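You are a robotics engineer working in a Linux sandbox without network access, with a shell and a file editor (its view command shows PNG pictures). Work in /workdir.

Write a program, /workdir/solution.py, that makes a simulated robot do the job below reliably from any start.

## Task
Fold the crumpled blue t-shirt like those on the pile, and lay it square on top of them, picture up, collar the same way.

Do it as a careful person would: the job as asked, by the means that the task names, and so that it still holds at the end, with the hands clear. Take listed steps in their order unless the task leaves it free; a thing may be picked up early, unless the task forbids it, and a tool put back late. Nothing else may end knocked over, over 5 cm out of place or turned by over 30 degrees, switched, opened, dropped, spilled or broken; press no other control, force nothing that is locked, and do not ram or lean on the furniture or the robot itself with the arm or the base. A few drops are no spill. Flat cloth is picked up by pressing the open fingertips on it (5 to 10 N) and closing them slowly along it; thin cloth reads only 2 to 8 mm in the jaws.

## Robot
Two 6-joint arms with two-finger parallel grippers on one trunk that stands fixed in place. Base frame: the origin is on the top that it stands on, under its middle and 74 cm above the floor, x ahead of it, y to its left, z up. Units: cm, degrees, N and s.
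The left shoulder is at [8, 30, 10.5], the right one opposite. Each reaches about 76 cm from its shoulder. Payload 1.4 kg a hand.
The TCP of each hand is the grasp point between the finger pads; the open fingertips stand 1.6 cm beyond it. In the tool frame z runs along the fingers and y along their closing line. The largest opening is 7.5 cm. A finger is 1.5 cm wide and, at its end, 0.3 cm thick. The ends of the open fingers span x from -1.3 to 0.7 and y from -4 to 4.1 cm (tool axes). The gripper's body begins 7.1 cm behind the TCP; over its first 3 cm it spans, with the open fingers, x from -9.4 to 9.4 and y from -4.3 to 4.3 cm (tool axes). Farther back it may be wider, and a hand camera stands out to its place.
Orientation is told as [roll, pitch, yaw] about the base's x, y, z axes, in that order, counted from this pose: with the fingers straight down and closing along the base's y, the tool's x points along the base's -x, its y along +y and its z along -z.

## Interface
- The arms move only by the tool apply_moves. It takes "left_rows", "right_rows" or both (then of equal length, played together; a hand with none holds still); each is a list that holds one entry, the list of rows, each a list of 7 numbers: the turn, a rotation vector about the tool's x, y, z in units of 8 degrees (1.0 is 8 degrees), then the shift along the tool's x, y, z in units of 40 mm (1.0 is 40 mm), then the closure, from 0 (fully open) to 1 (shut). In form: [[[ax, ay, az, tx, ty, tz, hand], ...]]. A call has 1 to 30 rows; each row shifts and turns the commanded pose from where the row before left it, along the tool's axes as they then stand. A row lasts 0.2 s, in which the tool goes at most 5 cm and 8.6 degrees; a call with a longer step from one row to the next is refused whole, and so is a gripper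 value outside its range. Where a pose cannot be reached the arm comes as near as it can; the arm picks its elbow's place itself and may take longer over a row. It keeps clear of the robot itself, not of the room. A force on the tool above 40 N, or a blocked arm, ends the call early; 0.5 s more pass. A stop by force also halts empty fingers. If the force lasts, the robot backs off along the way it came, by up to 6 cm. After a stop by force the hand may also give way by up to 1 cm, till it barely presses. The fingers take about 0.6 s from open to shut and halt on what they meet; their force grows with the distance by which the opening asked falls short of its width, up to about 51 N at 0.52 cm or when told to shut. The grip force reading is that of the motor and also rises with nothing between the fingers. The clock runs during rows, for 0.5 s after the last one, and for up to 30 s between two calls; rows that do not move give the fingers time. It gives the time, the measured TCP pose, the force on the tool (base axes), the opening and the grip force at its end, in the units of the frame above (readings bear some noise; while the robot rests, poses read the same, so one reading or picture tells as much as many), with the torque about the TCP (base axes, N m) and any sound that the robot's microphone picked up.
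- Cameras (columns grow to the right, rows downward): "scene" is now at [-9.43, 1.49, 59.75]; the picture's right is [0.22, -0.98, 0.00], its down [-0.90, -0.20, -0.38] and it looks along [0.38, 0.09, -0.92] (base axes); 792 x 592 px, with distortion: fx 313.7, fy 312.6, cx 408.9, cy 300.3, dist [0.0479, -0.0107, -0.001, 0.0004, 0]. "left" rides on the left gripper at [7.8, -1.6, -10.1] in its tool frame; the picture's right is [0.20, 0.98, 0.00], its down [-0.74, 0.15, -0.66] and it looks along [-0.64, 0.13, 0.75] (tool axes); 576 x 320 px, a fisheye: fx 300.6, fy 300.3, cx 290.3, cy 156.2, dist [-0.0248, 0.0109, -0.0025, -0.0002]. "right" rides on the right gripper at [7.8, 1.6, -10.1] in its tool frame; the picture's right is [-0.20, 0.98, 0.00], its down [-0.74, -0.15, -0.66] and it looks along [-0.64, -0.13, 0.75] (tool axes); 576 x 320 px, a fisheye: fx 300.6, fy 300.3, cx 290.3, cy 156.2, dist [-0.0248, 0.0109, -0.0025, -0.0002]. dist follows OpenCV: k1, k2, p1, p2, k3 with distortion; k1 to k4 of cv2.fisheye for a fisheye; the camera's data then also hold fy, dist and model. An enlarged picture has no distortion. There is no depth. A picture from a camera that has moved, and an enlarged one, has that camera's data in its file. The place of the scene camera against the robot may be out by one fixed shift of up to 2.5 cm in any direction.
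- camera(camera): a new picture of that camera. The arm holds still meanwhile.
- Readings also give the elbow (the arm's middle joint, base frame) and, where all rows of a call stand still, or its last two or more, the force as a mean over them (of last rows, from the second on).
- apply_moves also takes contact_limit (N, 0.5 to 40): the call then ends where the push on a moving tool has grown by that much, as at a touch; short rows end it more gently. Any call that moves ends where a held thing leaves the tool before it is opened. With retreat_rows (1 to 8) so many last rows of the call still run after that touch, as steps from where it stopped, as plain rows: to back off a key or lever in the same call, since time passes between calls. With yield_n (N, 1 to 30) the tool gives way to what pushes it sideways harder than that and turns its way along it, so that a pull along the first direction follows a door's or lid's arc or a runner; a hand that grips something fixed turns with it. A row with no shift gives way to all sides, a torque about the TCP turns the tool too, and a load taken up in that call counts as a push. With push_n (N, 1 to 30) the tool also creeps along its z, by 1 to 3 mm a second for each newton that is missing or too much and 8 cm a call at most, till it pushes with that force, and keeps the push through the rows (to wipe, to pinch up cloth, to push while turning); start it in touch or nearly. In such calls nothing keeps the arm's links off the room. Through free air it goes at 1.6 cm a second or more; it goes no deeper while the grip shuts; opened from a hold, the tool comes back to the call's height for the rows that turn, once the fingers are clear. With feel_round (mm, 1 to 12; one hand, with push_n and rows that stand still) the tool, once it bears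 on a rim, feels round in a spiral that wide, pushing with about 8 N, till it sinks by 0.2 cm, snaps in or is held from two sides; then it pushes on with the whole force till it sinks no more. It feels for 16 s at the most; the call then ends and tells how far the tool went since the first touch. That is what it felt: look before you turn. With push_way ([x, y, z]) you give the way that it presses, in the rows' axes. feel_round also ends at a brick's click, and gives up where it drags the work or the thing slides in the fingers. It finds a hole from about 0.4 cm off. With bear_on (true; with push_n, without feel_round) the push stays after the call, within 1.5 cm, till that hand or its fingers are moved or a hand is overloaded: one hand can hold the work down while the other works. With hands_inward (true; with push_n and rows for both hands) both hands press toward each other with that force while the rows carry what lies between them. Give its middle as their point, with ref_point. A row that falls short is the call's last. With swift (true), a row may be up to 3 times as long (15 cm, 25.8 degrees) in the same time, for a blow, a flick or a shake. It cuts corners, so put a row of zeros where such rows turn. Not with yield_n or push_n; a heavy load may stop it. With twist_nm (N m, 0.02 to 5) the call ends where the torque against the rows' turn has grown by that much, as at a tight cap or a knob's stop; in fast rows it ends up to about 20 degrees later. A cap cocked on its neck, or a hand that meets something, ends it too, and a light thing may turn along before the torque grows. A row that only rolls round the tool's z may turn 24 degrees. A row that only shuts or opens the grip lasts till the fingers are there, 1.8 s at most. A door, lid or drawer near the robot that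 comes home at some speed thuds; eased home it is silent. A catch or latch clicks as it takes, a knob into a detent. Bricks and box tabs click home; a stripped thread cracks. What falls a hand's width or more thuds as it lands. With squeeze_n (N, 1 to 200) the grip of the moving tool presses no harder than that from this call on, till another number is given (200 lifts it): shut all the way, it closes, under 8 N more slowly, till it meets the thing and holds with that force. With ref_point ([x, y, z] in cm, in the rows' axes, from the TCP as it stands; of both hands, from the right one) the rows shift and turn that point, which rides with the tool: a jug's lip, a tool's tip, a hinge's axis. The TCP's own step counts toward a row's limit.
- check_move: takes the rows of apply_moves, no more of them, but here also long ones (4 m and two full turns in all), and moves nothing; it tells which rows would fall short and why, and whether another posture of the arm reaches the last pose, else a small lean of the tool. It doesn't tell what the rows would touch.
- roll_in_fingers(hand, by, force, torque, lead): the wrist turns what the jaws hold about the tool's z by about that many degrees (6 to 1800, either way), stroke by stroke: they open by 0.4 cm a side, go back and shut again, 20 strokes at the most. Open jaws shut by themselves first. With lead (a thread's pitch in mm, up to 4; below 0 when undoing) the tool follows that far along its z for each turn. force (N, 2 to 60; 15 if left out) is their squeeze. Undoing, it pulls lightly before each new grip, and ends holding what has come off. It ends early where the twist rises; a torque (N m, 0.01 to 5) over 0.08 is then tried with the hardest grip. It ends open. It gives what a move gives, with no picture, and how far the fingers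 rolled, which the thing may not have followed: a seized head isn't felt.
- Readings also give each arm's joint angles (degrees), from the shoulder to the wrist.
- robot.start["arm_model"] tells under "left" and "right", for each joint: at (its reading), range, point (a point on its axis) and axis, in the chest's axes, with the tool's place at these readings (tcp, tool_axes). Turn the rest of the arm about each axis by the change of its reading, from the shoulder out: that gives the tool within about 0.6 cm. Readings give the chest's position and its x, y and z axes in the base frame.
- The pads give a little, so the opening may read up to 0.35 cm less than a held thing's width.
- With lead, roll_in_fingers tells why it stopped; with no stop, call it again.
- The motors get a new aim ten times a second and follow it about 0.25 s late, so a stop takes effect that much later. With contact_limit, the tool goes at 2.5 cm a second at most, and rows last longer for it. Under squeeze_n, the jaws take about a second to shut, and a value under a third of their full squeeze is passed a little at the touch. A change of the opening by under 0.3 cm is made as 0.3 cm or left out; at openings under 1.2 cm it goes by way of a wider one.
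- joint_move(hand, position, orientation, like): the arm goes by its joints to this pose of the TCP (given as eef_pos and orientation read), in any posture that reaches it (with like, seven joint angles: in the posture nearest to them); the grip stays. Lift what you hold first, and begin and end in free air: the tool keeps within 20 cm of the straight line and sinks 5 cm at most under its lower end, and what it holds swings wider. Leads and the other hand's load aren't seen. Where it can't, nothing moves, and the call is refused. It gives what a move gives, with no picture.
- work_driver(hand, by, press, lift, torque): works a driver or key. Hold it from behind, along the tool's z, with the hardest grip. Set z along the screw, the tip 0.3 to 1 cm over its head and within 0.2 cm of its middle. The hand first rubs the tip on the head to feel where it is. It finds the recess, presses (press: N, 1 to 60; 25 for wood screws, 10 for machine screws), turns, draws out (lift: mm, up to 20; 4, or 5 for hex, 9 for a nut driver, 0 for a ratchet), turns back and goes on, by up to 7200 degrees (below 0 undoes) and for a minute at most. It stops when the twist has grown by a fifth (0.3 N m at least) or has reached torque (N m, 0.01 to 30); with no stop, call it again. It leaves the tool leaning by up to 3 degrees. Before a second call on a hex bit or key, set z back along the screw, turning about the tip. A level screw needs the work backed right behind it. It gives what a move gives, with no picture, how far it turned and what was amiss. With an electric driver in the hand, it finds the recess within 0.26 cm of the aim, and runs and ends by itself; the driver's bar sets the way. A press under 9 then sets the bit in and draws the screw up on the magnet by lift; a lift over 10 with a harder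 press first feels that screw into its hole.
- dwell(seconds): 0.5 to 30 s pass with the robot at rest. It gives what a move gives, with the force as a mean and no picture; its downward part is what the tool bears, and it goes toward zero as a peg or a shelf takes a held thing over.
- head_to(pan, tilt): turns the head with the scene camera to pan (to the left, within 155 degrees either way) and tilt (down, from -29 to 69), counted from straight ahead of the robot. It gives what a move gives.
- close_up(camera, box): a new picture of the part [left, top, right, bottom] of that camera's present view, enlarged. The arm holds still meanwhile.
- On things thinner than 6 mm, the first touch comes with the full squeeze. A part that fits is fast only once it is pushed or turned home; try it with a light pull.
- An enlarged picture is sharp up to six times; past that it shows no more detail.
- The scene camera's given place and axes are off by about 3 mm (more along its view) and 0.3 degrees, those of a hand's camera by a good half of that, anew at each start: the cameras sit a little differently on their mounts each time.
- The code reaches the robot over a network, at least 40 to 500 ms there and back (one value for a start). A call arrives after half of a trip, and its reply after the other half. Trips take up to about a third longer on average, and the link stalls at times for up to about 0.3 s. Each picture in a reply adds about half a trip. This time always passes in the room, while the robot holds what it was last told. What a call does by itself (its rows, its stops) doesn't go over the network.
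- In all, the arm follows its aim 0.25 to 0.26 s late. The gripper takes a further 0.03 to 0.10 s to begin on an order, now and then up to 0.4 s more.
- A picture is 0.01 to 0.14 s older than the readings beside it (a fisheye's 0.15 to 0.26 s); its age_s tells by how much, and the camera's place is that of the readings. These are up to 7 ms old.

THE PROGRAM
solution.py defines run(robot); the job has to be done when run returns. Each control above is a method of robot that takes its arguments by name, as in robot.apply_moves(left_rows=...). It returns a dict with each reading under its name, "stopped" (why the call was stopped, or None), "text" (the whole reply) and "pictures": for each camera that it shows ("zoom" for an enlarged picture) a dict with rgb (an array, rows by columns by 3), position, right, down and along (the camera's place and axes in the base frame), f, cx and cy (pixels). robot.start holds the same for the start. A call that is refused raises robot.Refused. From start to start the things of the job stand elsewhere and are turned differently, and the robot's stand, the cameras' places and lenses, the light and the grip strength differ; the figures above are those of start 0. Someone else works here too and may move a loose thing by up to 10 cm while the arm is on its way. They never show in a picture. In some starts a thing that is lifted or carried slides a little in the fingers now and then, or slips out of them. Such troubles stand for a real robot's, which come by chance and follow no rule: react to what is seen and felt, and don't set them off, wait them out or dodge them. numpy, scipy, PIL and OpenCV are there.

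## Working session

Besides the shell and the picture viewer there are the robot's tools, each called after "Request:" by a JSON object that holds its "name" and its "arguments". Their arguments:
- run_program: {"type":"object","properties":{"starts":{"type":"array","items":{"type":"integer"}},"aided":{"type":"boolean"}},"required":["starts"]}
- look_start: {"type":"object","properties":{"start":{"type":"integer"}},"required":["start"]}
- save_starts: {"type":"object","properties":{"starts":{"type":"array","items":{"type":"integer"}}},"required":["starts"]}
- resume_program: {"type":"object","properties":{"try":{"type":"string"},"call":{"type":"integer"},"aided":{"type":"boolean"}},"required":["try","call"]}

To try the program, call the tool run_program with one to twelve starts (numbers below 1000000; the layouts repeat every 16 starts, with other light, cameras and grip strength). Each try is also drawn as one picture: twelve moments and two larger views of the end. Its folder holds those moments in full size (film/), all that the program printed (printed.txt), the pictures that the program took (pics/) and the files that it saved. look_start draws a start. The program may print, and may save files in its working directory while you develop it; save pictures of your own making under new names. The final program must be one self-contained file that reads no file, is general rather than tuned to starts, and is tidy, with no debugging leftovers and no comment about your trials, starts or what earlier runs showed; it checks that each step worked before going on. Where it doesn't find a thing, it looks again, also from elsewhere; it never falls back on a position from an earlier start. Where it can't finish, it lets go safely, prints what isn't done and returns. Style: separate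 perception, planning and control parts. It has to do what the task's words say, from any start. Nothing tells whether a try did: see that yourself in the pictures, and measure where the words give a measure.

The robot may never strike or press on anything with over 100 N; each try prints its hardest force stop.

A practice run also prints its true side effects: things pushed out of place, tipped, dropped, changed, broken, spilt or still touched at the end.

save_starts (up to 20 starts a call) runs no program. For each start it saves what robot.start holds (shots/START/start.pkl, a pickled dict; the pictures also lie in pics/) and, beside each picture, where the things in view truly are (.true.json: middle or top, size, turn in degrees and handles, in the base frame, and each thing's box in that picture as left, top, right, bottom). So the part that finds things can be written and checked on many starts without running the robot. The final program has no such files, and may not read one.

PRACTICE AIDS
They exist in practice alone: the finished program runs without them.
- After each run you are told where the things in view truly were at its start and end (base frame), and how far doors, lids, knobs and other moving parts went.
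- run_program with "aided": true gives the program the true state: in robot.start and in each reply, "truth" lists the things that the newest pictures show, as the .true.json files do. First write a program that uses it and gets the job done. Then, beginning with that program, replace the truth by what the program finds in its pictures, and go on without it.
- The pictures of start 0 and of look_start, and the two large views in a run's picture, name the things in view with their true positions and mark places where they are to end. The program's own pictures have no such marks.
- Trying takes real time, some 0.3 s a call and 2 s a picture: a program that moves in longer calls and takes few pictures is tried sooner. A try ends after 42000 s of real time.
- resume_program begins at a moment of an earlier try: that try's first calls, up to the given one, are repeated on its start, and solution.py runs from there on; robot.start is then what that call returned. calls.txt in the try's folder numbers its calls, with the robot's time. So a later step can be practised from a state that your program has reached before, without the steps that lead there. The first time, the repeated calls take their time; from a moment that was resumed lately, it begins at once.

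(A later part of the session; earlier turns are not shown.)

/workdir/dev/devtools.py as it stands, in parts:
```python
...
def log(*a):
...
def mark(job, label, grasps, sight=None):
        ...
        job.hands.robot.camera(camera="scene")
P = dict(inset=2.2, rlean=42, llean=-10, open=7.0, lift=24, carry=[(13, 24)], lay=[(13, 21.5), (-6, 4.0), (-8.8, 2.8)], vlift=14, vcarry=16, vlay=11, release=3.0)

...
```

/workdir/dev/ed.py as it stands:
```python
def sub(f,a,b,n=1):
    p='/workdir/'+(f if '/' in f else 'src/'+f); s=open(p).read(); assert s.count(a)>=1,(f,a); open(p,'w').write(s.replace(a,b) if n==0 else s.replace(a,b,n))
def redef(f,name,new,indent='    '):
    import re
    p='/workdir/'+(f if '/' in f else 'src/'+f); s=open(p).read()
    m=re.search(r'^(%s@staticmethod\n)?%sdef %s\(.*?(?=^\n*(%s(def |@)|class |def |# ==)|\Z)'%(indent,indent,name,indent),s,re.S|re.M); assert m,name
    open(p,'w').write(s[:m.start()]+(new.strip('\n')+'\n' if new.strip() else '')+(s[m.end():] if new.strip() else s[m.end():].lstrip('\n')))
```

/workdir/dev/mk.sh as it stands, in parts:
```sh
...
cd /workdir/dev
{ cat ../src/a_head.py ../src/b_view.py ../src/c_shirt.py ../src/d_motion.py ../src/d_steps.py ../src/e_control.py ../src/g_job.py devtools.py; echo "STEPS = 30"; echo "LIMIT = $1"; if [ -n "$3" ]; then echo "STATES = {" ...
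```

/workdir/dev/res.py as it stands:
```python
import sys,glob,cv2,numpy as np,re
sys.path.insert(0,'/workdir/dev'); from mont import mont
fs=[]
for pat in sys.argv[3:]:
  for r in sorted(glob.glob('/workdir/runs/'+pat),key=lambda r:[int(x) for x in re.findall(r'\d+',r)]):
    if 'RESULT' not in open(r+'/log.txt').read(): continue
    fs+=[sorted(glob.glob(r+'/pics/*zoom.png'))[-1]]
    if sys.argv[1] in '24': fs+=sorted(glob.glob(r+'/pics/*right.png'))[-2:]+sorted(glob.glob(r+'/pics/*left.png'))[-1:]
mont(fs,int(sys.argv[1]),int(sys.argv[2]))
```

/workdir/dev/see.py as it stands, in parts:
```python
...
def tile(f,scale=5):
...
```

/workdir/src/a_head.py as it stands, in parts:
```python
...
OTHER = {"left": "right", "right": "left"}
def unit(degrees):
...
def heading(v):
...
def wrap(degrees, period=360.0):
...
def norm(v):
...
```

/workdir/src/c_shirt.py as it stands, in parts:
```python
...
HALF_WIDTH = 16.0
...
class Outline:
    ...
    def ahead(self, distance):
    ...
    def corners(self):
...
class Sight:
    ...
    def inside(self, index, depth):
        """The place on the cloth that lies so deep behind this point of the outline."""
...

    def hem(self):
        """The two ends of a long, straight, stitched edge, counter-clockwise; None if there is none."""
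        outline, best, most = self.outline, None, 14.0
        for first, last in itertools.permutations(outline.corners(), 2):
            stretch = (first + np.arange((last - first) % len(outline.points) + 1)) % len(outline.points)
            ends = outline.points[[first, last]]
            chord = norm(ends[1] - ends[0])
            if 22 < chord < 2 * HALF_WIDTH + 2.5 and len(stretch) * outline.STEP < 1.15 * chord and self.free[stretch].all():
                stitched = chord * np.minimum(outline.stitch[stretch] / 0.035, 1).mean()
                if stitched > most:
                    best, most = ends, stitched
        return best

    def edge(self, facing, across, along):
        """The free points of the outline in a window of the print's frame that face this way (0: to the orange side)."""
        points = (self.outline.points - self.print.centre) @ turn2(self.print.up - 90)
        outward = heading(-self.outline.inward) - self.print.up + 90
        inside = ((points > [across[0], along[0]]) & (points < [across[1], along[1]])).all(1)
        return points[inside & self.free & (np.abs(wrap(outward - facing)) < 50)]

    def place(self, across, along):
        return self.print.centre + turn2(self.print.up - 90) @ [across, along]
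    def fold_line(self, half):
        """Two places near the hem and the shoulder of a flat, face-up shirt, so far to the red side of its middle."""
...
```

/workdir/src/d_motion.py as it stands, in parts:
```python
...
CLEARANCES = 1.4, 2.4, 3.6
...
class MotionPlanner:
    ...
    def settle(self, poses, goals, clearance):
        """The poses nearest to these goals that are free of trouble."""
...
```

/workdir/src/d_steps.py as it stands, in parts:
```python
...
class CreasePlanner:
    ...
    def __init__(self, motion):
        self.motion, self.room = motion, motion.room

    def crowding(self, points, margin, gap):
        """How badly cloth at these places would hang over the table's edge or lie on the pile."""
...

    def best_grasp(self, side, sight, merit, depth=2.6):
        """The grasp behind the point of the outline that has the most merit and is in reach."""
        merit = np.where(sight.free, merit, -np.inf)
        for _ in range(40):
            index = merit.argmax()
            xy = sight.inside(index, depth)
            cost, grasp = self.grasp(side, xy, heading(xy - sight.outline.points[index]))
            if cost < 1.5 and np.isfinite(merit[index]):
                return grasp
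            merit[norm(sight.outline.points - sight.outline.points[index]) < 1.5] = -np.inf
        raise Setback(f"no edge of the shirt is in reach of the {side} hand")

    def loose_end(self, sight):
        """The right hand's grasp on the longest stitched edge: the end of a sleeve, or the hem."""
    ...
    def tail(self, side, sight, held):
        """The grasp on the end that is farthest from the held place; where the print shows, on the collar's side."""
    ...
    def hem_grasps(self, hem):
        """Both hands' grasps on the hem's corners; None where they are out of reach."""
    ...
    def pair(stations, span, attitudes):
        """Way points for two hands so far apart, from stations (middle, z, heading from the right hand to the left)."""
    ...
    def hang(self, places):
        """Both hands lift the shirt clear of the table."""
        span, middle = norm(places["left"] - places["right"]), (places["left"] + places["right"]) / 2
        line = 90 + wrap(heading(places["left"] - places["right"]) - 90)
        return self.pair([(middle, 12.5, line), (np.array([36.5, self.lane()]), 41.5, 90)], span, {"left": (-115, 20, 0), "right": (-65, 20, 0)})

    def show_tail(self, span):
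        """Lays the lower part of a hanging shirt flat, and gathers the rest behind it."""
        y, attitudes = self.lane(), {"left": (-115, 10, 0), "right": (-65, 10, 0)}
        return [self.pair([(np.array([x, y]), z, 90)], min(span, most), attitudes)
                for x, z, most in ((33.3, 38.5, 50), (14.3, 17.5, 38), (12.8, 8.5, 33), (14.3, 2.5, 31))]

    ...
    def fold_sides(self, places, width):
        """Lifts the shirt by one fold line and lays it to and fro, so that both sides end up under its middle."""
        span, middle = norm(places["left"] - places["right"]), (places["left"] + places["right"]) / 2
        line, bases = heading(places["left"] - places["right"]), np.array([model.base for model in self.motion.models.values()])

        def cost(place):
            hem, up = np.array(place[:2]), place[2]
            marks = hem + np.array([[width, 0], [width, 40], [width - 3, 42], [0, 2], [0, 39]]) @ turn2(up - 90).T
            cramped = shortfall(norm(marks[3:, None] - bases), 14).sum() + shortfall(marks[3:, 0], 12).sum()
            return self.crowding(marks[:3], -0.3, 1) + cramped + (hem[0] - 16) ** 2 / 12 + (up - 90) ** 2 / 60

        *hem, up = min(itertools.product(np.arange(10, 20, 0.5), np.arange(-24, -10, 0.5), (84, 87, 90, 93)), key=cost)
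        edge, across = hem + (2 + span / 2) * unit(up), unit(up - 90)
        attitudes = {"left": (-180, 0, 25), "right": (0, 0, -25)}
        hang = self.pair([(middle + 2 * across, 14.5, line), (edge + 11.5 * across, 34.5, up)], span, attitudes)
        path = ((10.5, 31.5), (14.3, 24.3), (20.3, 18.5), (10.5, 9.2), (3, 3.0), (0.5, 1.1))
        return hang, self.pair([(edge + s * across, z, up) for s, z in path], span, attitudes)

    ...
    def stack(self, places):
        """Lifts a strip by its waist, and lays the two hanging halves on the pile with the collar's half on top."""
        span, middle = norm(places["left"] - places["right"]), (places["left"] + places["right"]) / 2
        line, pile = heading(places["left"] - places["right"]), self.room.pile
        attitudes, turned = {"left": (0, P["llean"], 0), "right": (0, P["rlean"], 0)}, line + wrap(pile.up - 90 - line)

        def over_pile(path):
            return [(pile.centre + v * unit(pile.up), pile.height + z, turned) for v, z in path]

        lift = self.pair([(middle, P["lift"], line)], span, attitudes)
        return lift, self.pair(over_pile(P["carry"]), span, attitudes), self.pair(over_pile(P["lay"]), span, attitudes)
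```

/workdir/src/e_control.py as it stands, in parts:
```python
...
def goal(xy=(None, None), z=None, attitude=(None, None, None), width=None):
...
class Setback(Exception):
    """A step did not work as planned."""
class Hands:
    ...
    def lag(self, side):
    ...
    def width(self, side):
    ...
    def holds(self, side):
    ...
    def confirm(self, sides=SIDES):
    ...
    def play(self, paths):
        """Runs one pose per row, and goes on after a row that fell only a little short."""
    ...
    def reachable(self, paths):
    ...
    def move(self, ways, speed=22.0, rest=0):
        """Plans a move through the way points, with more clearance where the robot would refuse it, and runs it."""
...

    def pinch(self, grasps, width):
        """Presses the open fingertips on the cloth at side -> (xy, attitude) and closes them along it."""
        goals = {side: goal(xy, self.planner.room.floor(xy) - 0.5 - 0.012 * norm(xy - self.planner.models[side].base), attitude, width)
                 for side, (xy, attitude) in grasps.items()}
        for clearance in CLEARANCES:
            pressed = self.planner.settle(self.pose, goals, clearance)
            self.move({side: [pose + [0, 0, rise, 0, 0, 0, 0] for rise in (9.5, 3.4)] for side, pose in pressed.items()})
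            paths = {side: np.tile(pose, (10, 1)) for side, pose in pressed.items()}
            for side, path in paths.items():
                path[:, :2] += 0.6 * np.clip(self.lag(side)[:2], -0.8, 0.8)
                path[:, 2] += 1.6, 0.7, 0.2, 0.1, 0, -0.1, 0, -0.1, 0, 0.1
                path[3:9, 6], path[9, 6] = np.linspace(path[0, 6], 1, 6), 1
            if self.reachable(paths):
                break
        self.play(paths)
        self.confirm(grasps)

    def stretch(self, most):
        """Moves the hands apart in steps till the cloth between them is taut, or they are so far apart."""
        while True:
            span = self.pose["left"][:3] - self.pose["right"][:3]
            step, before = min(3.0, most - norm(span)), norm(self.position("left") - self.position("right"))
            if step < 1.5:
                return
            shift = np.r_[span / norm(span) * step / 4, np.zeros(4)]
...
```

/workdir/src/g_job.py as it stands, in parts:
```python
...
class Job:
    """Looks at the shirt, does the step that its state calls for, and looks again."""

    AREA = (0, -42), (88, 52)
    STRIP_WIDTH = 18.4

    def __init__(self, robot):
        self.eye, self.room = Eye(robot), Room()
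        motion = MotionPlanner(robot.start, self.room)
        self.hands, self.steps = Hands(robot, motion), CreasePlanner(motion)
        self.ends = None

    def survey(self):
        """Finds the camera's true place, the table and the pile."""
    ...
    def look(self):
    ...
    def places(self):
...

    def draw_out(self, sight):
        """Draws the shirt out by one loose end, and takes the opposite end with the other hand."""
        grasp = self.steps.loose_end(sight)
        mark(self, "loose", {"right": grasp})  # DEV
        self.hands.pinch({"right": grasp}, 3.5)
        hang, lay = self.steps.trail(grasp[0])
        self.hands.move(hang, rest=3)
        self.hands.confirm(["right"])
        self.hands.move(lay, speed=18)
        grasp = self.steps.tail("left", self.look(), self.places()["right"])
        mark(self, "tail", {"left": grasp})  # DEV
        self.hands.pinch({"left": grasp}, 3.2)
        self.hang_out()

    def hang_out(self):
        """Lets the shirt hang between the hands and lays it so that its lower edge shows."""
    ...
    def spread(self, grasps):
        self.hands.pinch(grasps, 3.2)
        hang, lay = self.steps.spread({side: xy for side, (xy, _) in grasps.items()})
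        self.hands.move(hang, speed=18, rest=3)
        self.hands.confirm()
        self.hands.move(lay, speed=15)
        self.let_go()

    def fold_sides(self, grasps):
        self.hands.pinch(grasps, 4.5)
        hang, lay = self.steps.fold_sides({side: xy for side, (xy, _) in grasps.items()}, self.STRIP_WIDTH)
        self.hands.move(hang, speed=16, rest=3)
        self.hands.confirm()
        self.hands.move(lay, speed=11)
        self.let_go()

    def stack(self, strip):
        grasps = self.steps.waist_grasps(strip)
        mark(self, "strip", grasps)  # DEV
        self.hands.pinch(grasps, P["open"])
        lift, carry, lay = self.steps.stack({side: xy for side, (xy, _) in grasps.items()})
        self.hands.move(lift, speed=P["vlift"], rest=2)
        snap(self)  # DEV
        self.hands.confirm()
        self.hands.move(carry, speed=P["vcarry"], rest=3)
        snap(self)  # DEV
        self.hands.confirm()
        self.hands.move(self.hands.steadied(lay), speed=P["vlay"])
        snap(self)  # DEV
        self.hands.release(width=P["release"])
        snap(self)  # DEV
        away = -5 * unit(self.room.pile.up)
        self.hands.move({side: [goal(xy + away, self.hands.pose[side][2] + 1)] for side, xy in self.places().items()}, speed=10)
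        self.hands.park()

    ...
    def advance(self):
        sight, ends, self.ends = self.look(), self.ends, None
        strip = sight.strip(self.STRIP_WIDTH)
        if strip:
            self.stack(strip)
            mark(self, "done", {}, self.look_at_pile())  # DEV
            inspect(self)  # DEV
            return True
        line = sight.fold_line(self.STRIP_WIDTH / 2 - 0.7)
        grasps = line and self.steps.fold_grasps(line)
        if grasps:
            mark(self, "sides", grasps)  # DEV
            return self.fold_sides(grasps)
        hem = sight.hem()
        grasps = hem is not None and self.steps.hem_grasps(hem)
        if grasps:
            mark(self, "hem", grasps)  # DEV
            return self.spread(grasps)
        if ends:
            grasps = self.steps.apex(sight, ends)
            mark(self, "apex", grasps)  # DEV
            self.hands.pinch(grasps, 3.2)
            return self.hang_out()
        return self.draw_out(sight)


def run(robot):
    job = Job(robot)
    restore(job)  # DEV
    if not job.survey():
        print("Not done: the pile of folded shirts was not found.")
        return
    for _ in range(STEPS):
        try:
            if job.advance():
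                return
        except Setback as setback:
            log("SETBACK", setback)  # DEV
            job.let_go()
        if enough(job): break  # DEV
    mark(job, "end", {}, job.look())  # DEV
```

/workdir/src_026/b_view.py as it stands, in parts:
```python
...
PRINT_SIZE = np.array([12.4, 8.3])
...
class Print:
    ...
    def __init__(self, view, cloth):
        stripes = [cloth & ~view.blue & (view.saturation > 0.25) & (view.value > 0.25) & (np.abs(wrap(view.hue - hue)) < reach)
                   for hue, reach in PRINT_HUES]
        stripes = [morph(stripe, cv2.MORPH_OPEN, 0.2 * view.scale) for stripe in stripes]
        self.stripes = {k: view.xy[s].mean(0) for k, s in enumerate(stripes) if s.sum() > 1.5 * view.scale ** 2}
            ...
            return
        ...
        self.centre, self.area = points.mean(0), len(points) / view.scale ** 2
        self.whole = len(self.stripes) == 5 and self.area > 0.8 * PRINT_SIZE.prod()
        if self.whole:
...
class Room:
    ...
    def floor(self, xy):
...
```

```bash
cd /workdir && python3 - <<'EOF'
exec(open('/workdir/dev/ed.py').read())
sub('b_view.py','len(self.stripes) == 5 and self.area > 0.8 * PRINT_SIZE.prod()','len(self.stripes) >= 4 and self.area > 0.85 * PRINT_SIZE.prod()')
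redef('c_shirt.py','hem','''
    def hem(self):
        """The two ends, counter-clockwise, of a straight edge with square corners that is stitched or lies below the print."""
        outline, best, most = self.outline, None, 0.62
        for first, last in itertools.permutations(outline.corners(), 2):
            stretch = (first + np.arange((last - first) % len(outline.points) + 1)) % len(outline.points)
            ends = outline.points[[first, last]]
            chord, inward = norm(ends[1] - ends[0]), heading(ends[1] - ends[0]) + 90
            if not (26 < chord < 2 * HALF_WIDTH + 2.5 and len(stretch) * outline.STEP < 1.055 * chord and self.free[stretch].all()):
                continue
            flanks = heading(np.array([outline.ahead(-3.5)[first], outline.ahead(3.5)[last]]) - ends)
            if np.abs(wrap(flanks - inward)).max() > 30 or np.abs((outline.points[stretch] - ends[0]) @ unit(inward)).max() > 2.8:
                continue
            evidence = np.minimum(outline.stitch[stretch] / 0.035, 1).mean()
            if self.print.centre is not None:
                askew, aside = abs(wrap(self.print.up - inward)), abs((self.print.centre - ends.mean(0)) @ unit(inward - 90))
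                evidence += 1 if askew < 15 and aside < 4 else -1 if askew > 45 else 0
            if evidence > most:
                best, most = ends, evidence
        return best
''')
sub('d_steps.py','((33.3, 38.5, 50), (14.3, 17.5, 38), (12.8, 8.5, 33), (14.3, 2.5, 31))','((37.5, 38, 50), (14.3, 14.5, 38), (12.8, 8, 33), (14, 2.5, 31))')
sub('d_steps.py','np.array([36.5, self.lane()]), 41.5','np.array([37.5, self.lane()]), 41')
sub('d_steps.py','((10.5, 31.5), (14.3, 24.3), (20.3, 18.5), (10.5, 9.2)','((9.7, 31.5), (13.2, 24.3), (19.5, 18.2), (10.2, 9.1)')
sub('g_job.py','sight.fold_line(self.STRIP_WIDTH / 2 - 0.7)','sight.fold_line(8.1)')
sub('g_job.py','STRIP_WIDTH = 18.4','STRIP_WIDTH = 18.0')
redef('d_steps.py','best_grasp','''
    def best_grasp(self, side, sight, merit, depth=2.6):
        """The grasp behind the point of the outline that has the most merit, is in reach and has not just failed."""
        merit = np.where(sight.free, merit, -np.inf)
        for _ in range(40):
            index = merit.argmax()
            xy = sight.inside(index, depth)
            cost, grasp = self.grasp(side, xy, heading(xy - sight.outline.points[index]))
            if cost < 1.5 and np.isfinite(merit[index]) and all(norm(xy - place) > 2 for place in self.failed):
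                return grasp
            merit[norm(sight.outline.points - sight.outline.points[index]) < 1.5] = -np.inf
        raise Setback(f"no edge of the shirt is in reach of the {side} hand")
''')
sub('d_steps.py','self.motion, self.room = motion, motion.room','self.motion, self.room, self.failed = motion, motion.room, []')
redef('d_steps.py','loose_end','''
    def loose_end(self, sight, laid_out):
        """A hand and its grasp on the end of a sleeve, if possible. The red side belongs in the right hand."""
        offsets = sight.outline.points - sight.centre
        if laid_out:
            side = "right" if sight.print.stripes else "left"
            return side, self.best_grasp(side, sight, offsets @ unit(150))
        stitched = ndimage.uniform_filter1d(np.minimum(sight.outline.stitch, 0.06), 44, mode="wrap")
        return "right", self.best_grasp("right", sight, stitched + 0.0008 * norm(offsets))
''')
redef('d_steps.py','trail','''
    def trail(self, side, xy):
        """One hand lets the shirt hang, and then draws it out across the table."""
        sign = 1 if side == "right" else -1
        lane = min(np.arange(19.0, 26.0), key=lambda x: self.crowding(np.array([[x + 9, 19 * sign], [x, -21 * sign]]), 4, 1) + (x - 24) ** 2 / 20)
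        way = [goal((lane + dx, sign * y), z, (sign * 60, 30, 0))
               for dx, y, z in ((0, 8, 38.5), (0, 18.5, 51.5), (0, 18.5, 43.5), (-1, -15.5, 6.5), (-1, -19.5, 2.1))]
        return {side: [goal(xy, 13.5)] + way[:2]}, {side: way[2:]}
''')
redef('e_control.py','pinch','''
    def pinch(self, grasps, width):
        """Presses the open fingertips on the cloth at side -> (xy, attitude) and closes them along it. Empty hands try harder."""
        for effort in range(3):
            self.press_and_close({side: goal(xy, self.planner.room.floor(xy) - 0.55 - 0.5 * effort - 0.013 * norm(xy - self.planner.models[side].base),
                                             attitude, min(width + 0.8 * effort, 7.2)) for side, (xy, attitude) in grasps.items()}, 3.4 if effort else 9.5)
            grasps = {side: grasp for side, grasp in grasps.items() if not self.holds(side)}
            if not grasps:
                return
        raise Setback("the fingers caught no cloth")

    def press_and_close(self, goals, height):
        for clearance in CLEARANCES:
            pressed = self.planner.settle(self.pose, goals, clearance)
            self.move({side: [pose + [0, 0, rise, 0, 0, 0, 0] for rise in (height, 3.4)] for side, pose in pressed.items()})
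            paths = {side: np.tile(pose, (10, 1)) for side, pose in pressed.items()}
            for side, path in paths.items():
                path[:, :2] += 0.6 * np.clip(self.lag(side)[:2], -0.8, 0.8)
                path[:, 2] += 1.6, 0.7, 0.2, 0.1, 0, -0.1, 0, -0.1, 0, 0.1
                path[3:9, 6], path[9, 6] = np.linspace(path[0, 6], 1, 6), 1
            if self.reachable(paths):
                break
        self.play(paths)
''')
redef('g_job.py','draw_out','''
    def take(self, grasps, width, thickest=2.5):
        try:
            self.hands.pinch(grasps, width)
            if max(self.hands.width(side) for side in grasps) > thickest:
                raise Setback("the fingers caught too many layers")
        except Setback:
            self.steps.failed += [xy for xy, _ in grasps.values()]
            raise
        self.steps.failed.clear()

    def draw_out(self, side, grasp):
        """Draws the shirt out by one loose end, and takes the opposite end with the other hand."""
        mark(self, "loose", {side: grasp})  # DEV
        self.take({side: grasp}, 3.5, 2.5 if self.steps.failed or self.stage != "heap" else 0.62)
        self.stage = "heap"
        hang, lay = self.steps.trail(side, grasp[0])
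        self.hands.move(hang, rest=3)
        self.hands.confirm([side])
        self.hands.move(lay, speed=18)
        self.hands.confirm([side])
        grasp = self.steps.tail(OTHER[side], self.look(), self.places()[side])
        mark(self, "tail", {OTHER[side]: grasp})  # DEV
        self.take({OTHER[side]: grasp}, 3.2)
        self.hang_out()
''')
sub('g_job.py','''        self.ends = None

''','''        self.stage, self.ends = "heap", None

''')
sub('g_job.py','''        self.hands.pinch(grasps, 3.2)
        hang, lay = self.steps.spread''','''        self.take(grasps, 3.2)
        self.stage = "heap"
        hang, lay = self.steps.spread''')
sub('g_job.py','''        self.hands.move(lay, speed=15)
''','''        self.hands.move(lay, speed=15)
        self.stage = "laid out"
''')
sub('g_job.py','self.hands.pinch(grasps, 4.5)','self.take(grasps, 4.5)')
sub('g_job.py','self.hands.pinch(grasps, P["open"])','self.take(grasps, P["open"])')
sub('g_job.py','''            self.hands.pinch(grasps, 3.2)
            return self.hang_out()
        return self.draw_out(sight)''','''            self.take(grasps, 3.2)
            return self.hang_out()
        return self.draw_out(*self.steps.loose_end(sight, self.stage == "laid out"))''')
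sub('g_job.py','''        hem = sight.hem()
        grasps = hem is not None and self.steps.hem_grasps(hem)''','''        hem = sight.hem()
        grasps = hem is not None and not self.steps.failed and self.steps.hem_grasps(hem)''')
sub('d_steps.py','''        lift = self.pair([(middle, P["lift"], line)], span, attitudes)
        return lift, self.pair(over_pile(P["carry"]), span, attitudes), self.pair(over_pile(P["lay"]), span, attitudes)''','''        lift = self.pair([(middle, P["lift"], line)], span, attitudes)
        return lift, self.pair(over_pile(P["carry"]), span + P["stretch"], attitudes), self.pair(over_pile(P["lay"]), span + P["stretch"], attitudes)''')
sub('dev/devtools.py','release=3.0)','release=3.0, stretch=0.8, snap=0)')
sub('g_job.py','''    mark(job, "end", {}, job.look())  # DEV''','''    try: mark(job, "end", {}, job.look())  # DEV
    except Setback: pass  # DEV''')
EOF
dev/mk.sh 185; python3 dev/mock.py 2 $(for k in 007 007; do :; done; python3 - <<'EOF'
import glob
z=sorted(glob.glob('/workdir/runs/026_start2/pics/*zoom.png')); print(' '.join(z[2::2]))
EOF
) | grep -E "==|SETB|Trace|Error|audit|RESULT"
```

```text
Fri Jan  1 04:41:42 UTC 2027
== 1 loose {'right': (array([ 16.4, -14.6]), array([103.9,   0. ,   0. ]))} t 2.4
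== 2 tail {'left': (array([17.2, 19.7]), array([-63., -20.,   0.]))} t 19.8
== 3 hem {'right': (array([25.1, -6.3]), array([30.4,  0. ,  0. ])), 'left': (array([23. , 16.1]), array([-19.6,   0. ,   0. ]))} t 41.4
== 4 sides {'right': (array([ 22.3, -20.4]), array([85.5,  0. ,  0. ])), 'left': (array([25.3, 17.8]), array([-94.5,   0. ,   0. ]))} t 66.6
== 5 strip {'right': (array([16.2, -0.4]), array([ 0.7, 42. ,  0. ])), 'left': (array([30.3, -0.3]), array([  0.7, -10. ,   0. ]))} t 88.2
== 6 done {} t 112.8
```

Request:
{"name": "run_program", "arguments": {"starts": [0,1,2,3,4,5,8,9,10,11,12,14], "aided": true}}

```text
start 0: the program crashed; ended at 92 s after 58 calls; force stops 0; side effects: shirt is still touched; picture: runs/030_start0/film.png
truly, at the start (base frame, cm): blue t-shirt middle [20.4, -3.6, 2.4], its own corners (two of the hem, then the upper outer ends) [[18.2, -5.6, 0.1], [20.7, -5.6, 0.1], [23.6, 0.8, 0.1], [22.9, -11.4, 0.7]], the middle of its top edge [17.5, 1.7, 1.0], 23% lying open; folded blue t-shirt middle [42.7, 21.7, 3.1], turned 46.0 degrees; folded blue t-shirt middle [43.3, 22.2, 1.0], turned 44.0 degrees
truly, at the end (base frame, cm): blue t-shirt middle [16.4, 2.6, 1.3], its own corners (two of the hem, then the upper outer ends) [[10.4, -14.5, 0.2], [22.9, 1.3, 1.5], [13.8, 17.1, 3.2], [27.7, -10.8, 0.6]], the middle of its top edge [23.8, 14.4, 0.5], 40% lying open; folded blue t-shirt middle [42.7, 21.7, 3.1], turned 46.0 degrees; folded blue t-shirt middle [43.3, 22.2, 1.0], turned 44.0 degrees
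Traceback (most recent call last):
  File "solution.py", line 1029, in run
    if job.advance():
       ~~~~~~~~~~~^^
  File "solution.py", line 1016, in advance
    self.take(grasps, 3.2)
    ~~~~~~~~~^^^^^^^^^^^^^
  File "solution.py", line 917, in take
    self.hands.pinch(grasps, width)
    ~~~~~~~~~~~~~~~~^^^^^^^^^^^^^^^
  File "solution.py", line 787, in pinch
    self.press_and_close({side: goal(xy, self.planner.room.floor(xy) - 0.55 - 0.5 * effort - 0.013 * norm(xy - self.planner.models[side].base),
    ~~~~~~~~~~~~~~~~~~~~^^^^^^^^^^^^^^^^^^^^^^^^^^^^^^^^^^^^^^^^^^^^^^^^^^^^^^^^^^^^^^^^^^^^^^^^^^^^^^^^^^^^^^^^^^^^^^^^^^^^^^^^^^^^^^^^^^^^^^^
  File "solution.py", line 805, in press_and_close
    self.play(paths)
    ~~~~~~~~~^^^^^^^
  File "solution.py", line 752, in play
    self.reading = self.robot.apply_moves(**{side + "_rows": self.rows(side, path) for side, path in part.items()})
                   ~~~~~~~~~~~~~~~~~~~~~~^^^^^^^^^^^^^^^^^^^^^^^^^^^^^^^^^^^^^^^^^^^^^^^^^^^^^^^^^^^^^^^^^^^^^^^^^^
Refused: row 1 steps farther than a row can; nothing moved

start 1: the program ran to its end; ended at 224 s after 136 calls; force stops 0; side effects: none; picture: runs/030_start1/film.png
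truly, at the start (base frame, cm): blue t-shirt middle [26.2, -1.0, 2.4], its own corners (two of the hem, then the upper outer ends) [[25.0, -3.8, 0.1], [27.2, -2.8, 0.1], [27.3, 4.3, 0.1], [31.7, -7.2, 0.7]], the middle of its top edge [21.3, 2.6, 1.0], 24% lying open; folded blue t-shirt middle [46.2, 25.2, 3.1], turned 46.0 degrees; folded blue t-shirt middle [46.9, 25.7, 1.0], turned 44.0 degrees
truly, at the end (base frame, cm): blue t-shirt middle [48.8, 24.1, 5.6], its own corners (two of the hem, then the upper outer ends) [[41.7, 27.1, 4.8], [52.1, 34.8, 4.0], [49.4, 28.1, 5.1], [45.5, 30.6, 5.9]], the middle of its top edge [41.8, 34.4, 4.3], 29% lying open; folded blue t-shirt middle [46.2, 25.2, 3.1], turned 46.0 degrees; folded blue t-shirt middle [46.9, 25.7, 1.0], turned 44.0 degrees

start 2: the program ran to its end; ended at 207 s after 132 calls; force stops 0; side effects: none; picture: runs/030_start2/film.png
truly, at the start (base frame, cm): blue t-shirt middle [15.9, -4.8, 2.4], its own corners (two of the hem, then the upper outer ends) [[14.4, -7.5, 0.1], [16.8, -6.7, 0.1], [17.5, 0.4, 0.1], [20.7, -11.5, 0.7]], the middle of its top edge [11.5, -0.7, 1.0], 23% lying open; folded blue t-shirt middle [42.7, 21.7, 3.1], turned 46.0 degrees; folded blue t-shirt middle [43.3, 22.2, 1.0], turned 44.0 degrees
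truly, at the end (base frame, cm): blue t-shirt middle [15.6, 1.5, 1.9], its own corners (two of the hem, then the upper outer ends) [[9.5, 19.8, 1.1], [23.8, 2.4, 0.9], [17.0, -15.3, 2.3], [25.2, 12.0, 1.2]], the middle of its top edge [10.0, -2.4, 0.4], 27% lying open; folded blue t-shirt middle [42.7, 21.7, 3.1], turned 46.0 degrees; folded blue t-shirt middle [43.3, 22.2, 1.0], turned 44.0 degrees

start 3: the program ran to its end; ended at 172 s after 94 calls; force stops 0; side effects: none; picture: runs/030_start3/film.png
truly, at the start (base frame, cm): blue t-shirt middle [18.0, 1.6, 2.4], its own corners (two of the hem, then the upper outer ends) [[17.0, -1.2, 0.1], [19.2, 0.0, 0.1], [18.7, 7.0, 0.1], [24.0, -4.0, 0.7]], the middle of its top edge [12.9, 4.9, 1.0], 23% lying open; folded blue t-shirt middle [46.2, 25.2, 3.1], turned 46.0 degrees; folded blue t-shirt middle [46.9, 25.7, 1.0], turned 44.0 degrees
truly, at the end (base frame, cm): blue t-shirt middle [47.5, 24.7, 5.3], its own corners (two of the hem, then the upper outer ends) [[38.4, 27.3, 5.5], [50.8, 36.3, 2.0], [46.5, 30.8, 4.7], [41.8, 30.9, 4.4]], the middle of its top edge [38.4, 32.7, 4.3], 33% lying open; folded blue t-shirt middle [46.2, 25.2, 3.1], turned 46.0 degrees; folded blue t-shirt middle [46.9, 25.7, 1.0], turned 44.0 degrees

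start 4: the program ran to its end; ended at 152 s after 92 calls; force stops 0; side effects: none; picture: runs/030_start4/film.png
truly, at the start (base frame, cm): blue t-shirt middle [17.6, -1.0, 2.4], its own corners (two of the hem, then the upper outer ends) [[16.1, -3.6, 0.1], [18.5, -2.9, 0.1], [19.4, 4.2, 0.1], [22.3, -7.8, 0.7]], the middle of its top edge [13.3, 3.2, 1.0], 24% lying open; folded blue t-shirt middle [46.2, 25.2, 3.1], turned 46.0 degrees; folded blue t-shirt middle [46.9, 25.7, 1.0], turned 44.0 degrees
truly, at the end (base frame, cm): blue t-shirt middle [48.5, 25.4, 5.3], its own corners (two of the hem, then the upper outer ends) [[40.0, 27.8, 4.4], [53.4, 35.2, 0.2], [50.0, 33.6, 4.8], [43.3, 30.8, 4.4]], the middle of its top edge [39.5, 34.9, 4.7], 34% lying open; folded blue t-shirt middle [46.2, 25.2, 3.1], turned 46.0 degrees; folded blue t-shirt middle [46.9, 25.7, 1.0], turned 44.0 degrees

start 5: the program ran to its end; ended at 206 s after 133 calls; force stops 0; side effects: shirt is still touched; picture: runs/030_start5/film.png
truly, at the start (base frame, cm): blue t-shirt middle [27.2, 3.4, 2.4], its own corners (two of the hem, then the upper outer ends) [[26.1, 0.6, 0.1], [28.3, 1.7, 0.1], [28.2, 8.8, 0.1], [32.9, -2.6, 0.7]], the middle of its top edge [22.3, 6.9, 1.0], 24% lying open; folded blue t-shirt middle [46.2, 25.2, 3.1], turned 46.0 degrees; folded blue t-shirt middle [46.9, 25.7, 1.0], turned 44.0 degrees
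truly, at the end (base frame, cm): blue t-shirt middle [12.7, 6.7, 1.4], its own corners (two of the hem, then the upper outer ends) [[16.1, -13.4, 0.9], [12.3, -8.5, 0.2], [24.6, 20.2, 0.5], [16.3, 10.9, 0.7]], the middle of its top edge [14.9, 22.4, 1.2], 36% lying open; folded blue t-shirt middle [46.2, 25.2, 3.1], turned 46.0 degrees; folded blue t-shirt middle [46.9, 25.7, 1.0], turned 44.0 degrees

start 8: the program ran to its end; ended at 219 s after 113 calls; force stops 0; side effects: none; picture: runs/030_start8/film.png
truly, at the start (base frame, cm): blue t-shirt middle [32.6, 6.7, 2.4], its own corners (two of the hem, then the upper outer ends) [[31.2, 4.1, 0.1], [33.6, 4.9, 0.1], [34.2, 11.9, 0.1], [37.5, 0.1, 0.7]], the middle of its top edge [28.2, 10.8, 1.0], 23% lying open; folded blue t-shirt middle [53.3, 32.3, 3.1], turned 46.0 degrees; folded blue t-shirt middle [54.0, 32.8, 1.0], turned 44.0 degrees
truly, at the end (base frame, cm): blue t-shirt middle [13.7, 4.0, 1.9], its own corners (two of the hem, then the upper outer ends) [[21.0, 5.8, 0.2], [17.5, 19.1, 0.6], [23.7, 10.2, 0.1], [7.2, -14.7, 0.8]], the middle of its top edge [10.7, 0.8, 5.0], 26% lying open; folded blue t-shirt middle [53.3, 32.3, 3.1], turned 46.0 degrees; folded blue t-shirt middle [54.0, 32.8, 1.0], turned 44.0 degrees

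start 9: the program ran to its end; ended at 188 s after 109 calls; force stops 0; side effects: none; picture: runs/030_start9/film.png
truly, at the start (base frame, cm): blue t-shirt middle [33.7, 6.9, 2.4], its own corners (two of the hem, then the upper outer ends) [[32.5, 4.2, 0.1], [34.8, 5.2, 0.1], [34.9, 12.3, 0.1], [39.2, 0.7, 0.7]], the middle of its top edge [28.9, 10.6, 1.0], 23% lying open; folded blue t-shirt middle [53.3, 32.3, 3.1], turned 46.0 degrees; folded blue t-shirt middle [54.0, 32.8, 1.0], turned 44.0 degrees
truly, at the end (base frame, cm): blue t-shirt middle [54.0, 32.8, 5.3], its own corners (two of the hem, then the upper outer ends) [[46.4, 34.0, 4.3], [56.2, 41.6, 4.6], [60.9, 41.4, 0.1], [48.5, 36.4, 5.7]], the middle of its top edge [42.9, 40.2, 5.7], 35% lying open; folded blue t-shirt middle [53.3, 32.3, 3.1], turned 46.0 degrees; folded blue t-shirt middle [54.0, 32.8, 1.0], turned 44.0 degrees

start 10: the program ran to its end; ended at 195 s after 121 calls; force stops 0; side effects: none; picture: runs/030_start10/film.png
truly, at the start (base frame, cm): blue t-shirt middle [30.0, 9.1, 2.4], its own corners (two of the hem, then the upper outer ends) [[28.1, 6.7, 0.1], [30.6, 7.1, 0.1], [32.6, 13.9, 0.1], [33.6, 1.6, 0.7]], the middle of its top edge [26.4, 13.9, 1.0], 23% lying open; folded blue t-shirt middle [53.3, 32.3, 3.1], turned 46.0 degrees; folded blue t-shirt middle [54.0, 32.8, 1.0], turned 44.0 degrees
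truly, at the end (base frame, cm): blue t-shirt middle [55.5, 30.6, 5.5], its own corners (two of the hem, then the upper outer ends) [[46.6, 31.4, 4.9], [55.8, 40.9, 4.6], [52.9, 39.0, 5.1], [51.3, 37.0, 6.0]], the middle of its top edge [45.9, 38.5, 4.4], 31% lying open; folded blue t-shirt middle [53.3, 32.3, 3.1], turned 46.0 degrees; folded blue t-shirt middle [54.0, 32.8, 1.0], turned 44.0 degrees

start 11: the program ran to its end; ended at 231 s after 114 calls; force stops 0; side effects: none; picture: runs/030_start11/film.png
truly, at the start (base frame, cm): blue t-shirt middle [21.3, 5.4, 2.4], its own corners (two of the hem, then the upper outer ends) [[19.6, 2.9, 0.1], [22.0, 3.5, 0.1], [23.3, 10.5, 0.1], [25.6, -1.6, 0.7]], the middle of its top edge [17.1, 9.8, 1.0], 23% lying open; folded blue t-shirt middle [46.2, 25.2, 3.1], turned 46.0 degrees; folded blue t-shirt middle [46.9, 25.7, 1.0], turned 44.0 degrees
truly, at the end (base frame, cm): blue t-shirt middle [47.4, 25.5, 5.0], its own corners (two of the hem, then the upper outer ends) [[37.6, 27.9, 4.3], [49.2, 36.3, 5.2], [56.4, 34.0, 0.1], [40.1, 30.1, 4.4]], the middle of its top edge [35.9, 33.0, 4.1], 37% lying open; folded blue t-shirt middle [46.2, 25.2, 3.1], turned 46.0 degrees; folded blue t-shirt middle [46.9, 25.7, 1.0], turned 44.0 degrees

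start 12: the program ran to its end; ended at 174 s after 103 calls; force stops 0; side effects: none; picture: runs/030_start12/film.png
truly, at the start (base frame, cm): blue t-shirt middle [30.0, 8.8, 2.4], its own corners (two of the hem, then the upper outer ends) [[27.6, 7.0, 0.1], [30.0, 6.7, 0.1], [33.6, 12.9, 0.1], [31.7, 0.8, 0.7]], the middle of its top edge [27.6, 14.4, 1.0], 23% lying open; folded blue t-shirt middle [53.3, 32.3, 3.1], turned 46.0 degrees; folded blue t-shirt middle [54.0, 32.8, 1.0], turned 44.0 degrees
truly, at the end (base frame, cm): blue t-shirt middle [57.2, 32.7, 4.9], its own corners (two of the hem, then the upper outer ends) [[43.1, 33.1, 4.3], [64.7, 39.2, 0.2], [63.7, 42.4, 0.2], [52.1, 36.1, 5.9]], the middle of its top edge [46.9, 41.0, 4.3], 36% lying open; folded blue t-shirt middle [53.3, 32.3, 3.1], turned 46.0 degrees; folded blue t-shirt middle [54.0, 32.8, 1.0], turned 44.0 degrees

start 14: the program ran to its end; ended at 187 s after 109 calls; force stops 0; side effects: none; picture: runs/030_start14/film.png
truly, at the start (base frame, cm): blue t-shirt middle [19.0, 5.9, 2.4], its own corners (two of the hem, then the upper outer ends) [[16.6, 4.1, 0.1], [19.0, 3.8, 0.1], [22.8, 9.8, 0.1], [20.5, -2.2, 0.7]], the middle of its top edge [16.8, 11.5, 1.0], 23% lying open; folded blue t-shirt middle [46.2, 25.2, 3.1], turned 46.0 degrees; folded blue t-shirt middle [46.9, 25.7, 1.0], turned 44.0 degrees
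truly, at the end (base frame, cm): blue t-shirt middle [46.9, 26.0, 5.6], its own corners (two of the hem, then the upper outer ends) [[39.8, 25.0, 4.5], [49.6, 36.0, 2.2], [51.9, 35.8, 3.5], [41.5, 29.7, 5.5]], the middle of its top edge [35.8, 33.7, 5.0], 35% lying open; folded blue t-shirt middle [46.2, 25.2, 3.1], turned 46.0 degrees; folded blue t-shirt middle [46.9, 25.7, 1.0], turned 44.0 degrees
```

```bash
cd /workdir && cat > dev/sum.sh <<'EOF'
#!/bin/bash
for r in $(ls -d /workdir/runs/$1* | sort -V); do echo "$(basename $r): $(grep -E '^==|SETBACK' $r/log.txt | sed -E 's/\{.*\} t//; s/== //; s/SETBACK/!/' | tr '\n' '|' | cut -c1-400)"; done
EOF
chmod +x dev/sum.sh; dev/sum.sh 030; grep -H "strip \[" runs/030*/log.txt | sed -E 's/([0-9]\.[0-9])[0-9]+/\1/g' | cut -c6-150; grep -H RESULT runs/030*/log.txt | sed -E 's/([0-9]\.[0-9])[0-9]+/\1/g; s/\{.*//' | cut -c6-; python3 dev/res.py 3 540 '030*'
```

```text
030_start0: 1 loose  4.7|2 tail  27.2|3 apex  52.9|4 apex  84.8|
030_start1: 1 loose  4.0|2 tail  24.0|3 apex  48.0|4 apex  86.4|5 hem  121.6|6 sides  151.1|7 strip  174.7|8 done  207.1|
030_start2: 1 loose  4.4|2 tail  25.2|3 apex  51.8|! stopped in row 3 (left hand): the arm was blocked (arm near the other arm); the commanded pose is now the measured one|4 loose  75.1|5 tail  93.0|6 apex  119.3|7 apex  149.8|8 apex  181.7|9 end  206.8|
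030_start3: 1 loose  5.4|2 tail  29.2|3 hem  56.2|4 sides  93.2|5 strip  119.3|6 done  151.0|
030_start4: 1 loose  3.9|2 tail  24.3|3 hem  50.4|4 sides  79.9|5 strip  107.9|6 done  135.0|
030_start5: 1 loose  4.0|2 tail  24.3|3 apex  46.7|4 apex  80.0|5 apex  108.1|6 apex  141.8|7 apex  176.9|8 end  205.6|
030_start8: 1 loose  5.0|2 tail  29.9|3 apex  62.1|4 apex  97.9|5 apex  134.6|6 apex  175.8|7 end  218.1|
030_start9: 1 loose  4.2|2 tail  26.1|3 apex  50.2|4 hem  82.2|5 sides  113.0|6 strip  136.5|7 done  169.4|
030_start10: 1 loose  4.2|2 tail  24.4|3 apex  48.9|4 apex  76.3|5 hem  113.7|6 sides  142.1|7 strip  165.1|! stopped in row 21 (right hand): the arm was blocked (hand on the other arm); the commanded pose is now the measured one|8 end  194.6|
030_start11: 1 loose  5.6|2 tail  33.0|3 apex  63.9|4 hem  102.8|5 sides  137.7|6 strip  166.6|7 done  207.1|
030_start12: 1 loose  4.4|! the fingers caught too many layers|2 loose  24.6|3 tail  43.3|4 hem  66.3|5 sides  97.0|6 strip  121.0|7 done  154.6|
030_start14: 1 loose  4.5|2 tail  24.5|3 apex  52.0|4 hem  83.7|5 sides  112.5|6 strip  136.9|7 done  170.4|
030_start1/log.txt:   strip [-8.8  9. ] -1.5 -26.5 16.7 1.5
030_start10/log.txt:   strip [-8.1  8.2] -0.9 -26.8 16.5 0.8
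030_start11/log.txt:   strip [-9.5  9.5] 0.5 -25.7 17.5 1.3
030_start12/log.txt:   strip [-9.6  9.8] 0.4 -26.1 16.6 1.0
030_start14/log.txt:   strip [-9.2  9.1] -0.0 -23.7 16.8 1.6
030_start3/log.txt:   strip [-9.2  9.5] 0.9 -26.1 16.8 1.2
030_start4/log.txt:   strip [-8.8  8.8] -0.6 -26.0 16.7 1.3
030_start9/log.txt:   strip [-9.2  9.3] 0.4 -26.2 17.6 1.2
030_start1/log.txt:RESULT corners [[8.3, 10.0], [-8.8, 9.4], [-8.8, -10.7], [8.6, -11.9]] top 8.1 
030_start11/log.txt:RESULT corners [[10.8, 9.6], [-10.5, 9.9], [-8.9, -9.3], [9.6, -11.2]] top 8.1 
030_start12/log.txt:RESULT corners [[12.0, 7.1], [-9.6, 8.3], [-8.2, -11.3], [10.1, -12.4]] top 8.5 
030_start14/log.txt:RESULT corners [[8.3, 10.1], [-11.6, 10.1], [-10.0, -11.5], [7.5, -9.7]] top 8.7 
030_start3/log.txt:RESULT corners [[-10.7, 9.3], [-8.4, -10.6], [9.4, -11.3], [12.3, 7.1]] top 7.7 
030_start4/log.txt:RESULT corners [[-9.7, 9.8], [-7.7, -11.2], [9.0, -12.0], [12.2, 7.4]] top 8.2 
030_start9/log.txt:RESULT corners [[12.6, 7.0], [-10.3, 9.9], [-10.7, -10.7], [7.8, -10.4]] top 8.0 
```

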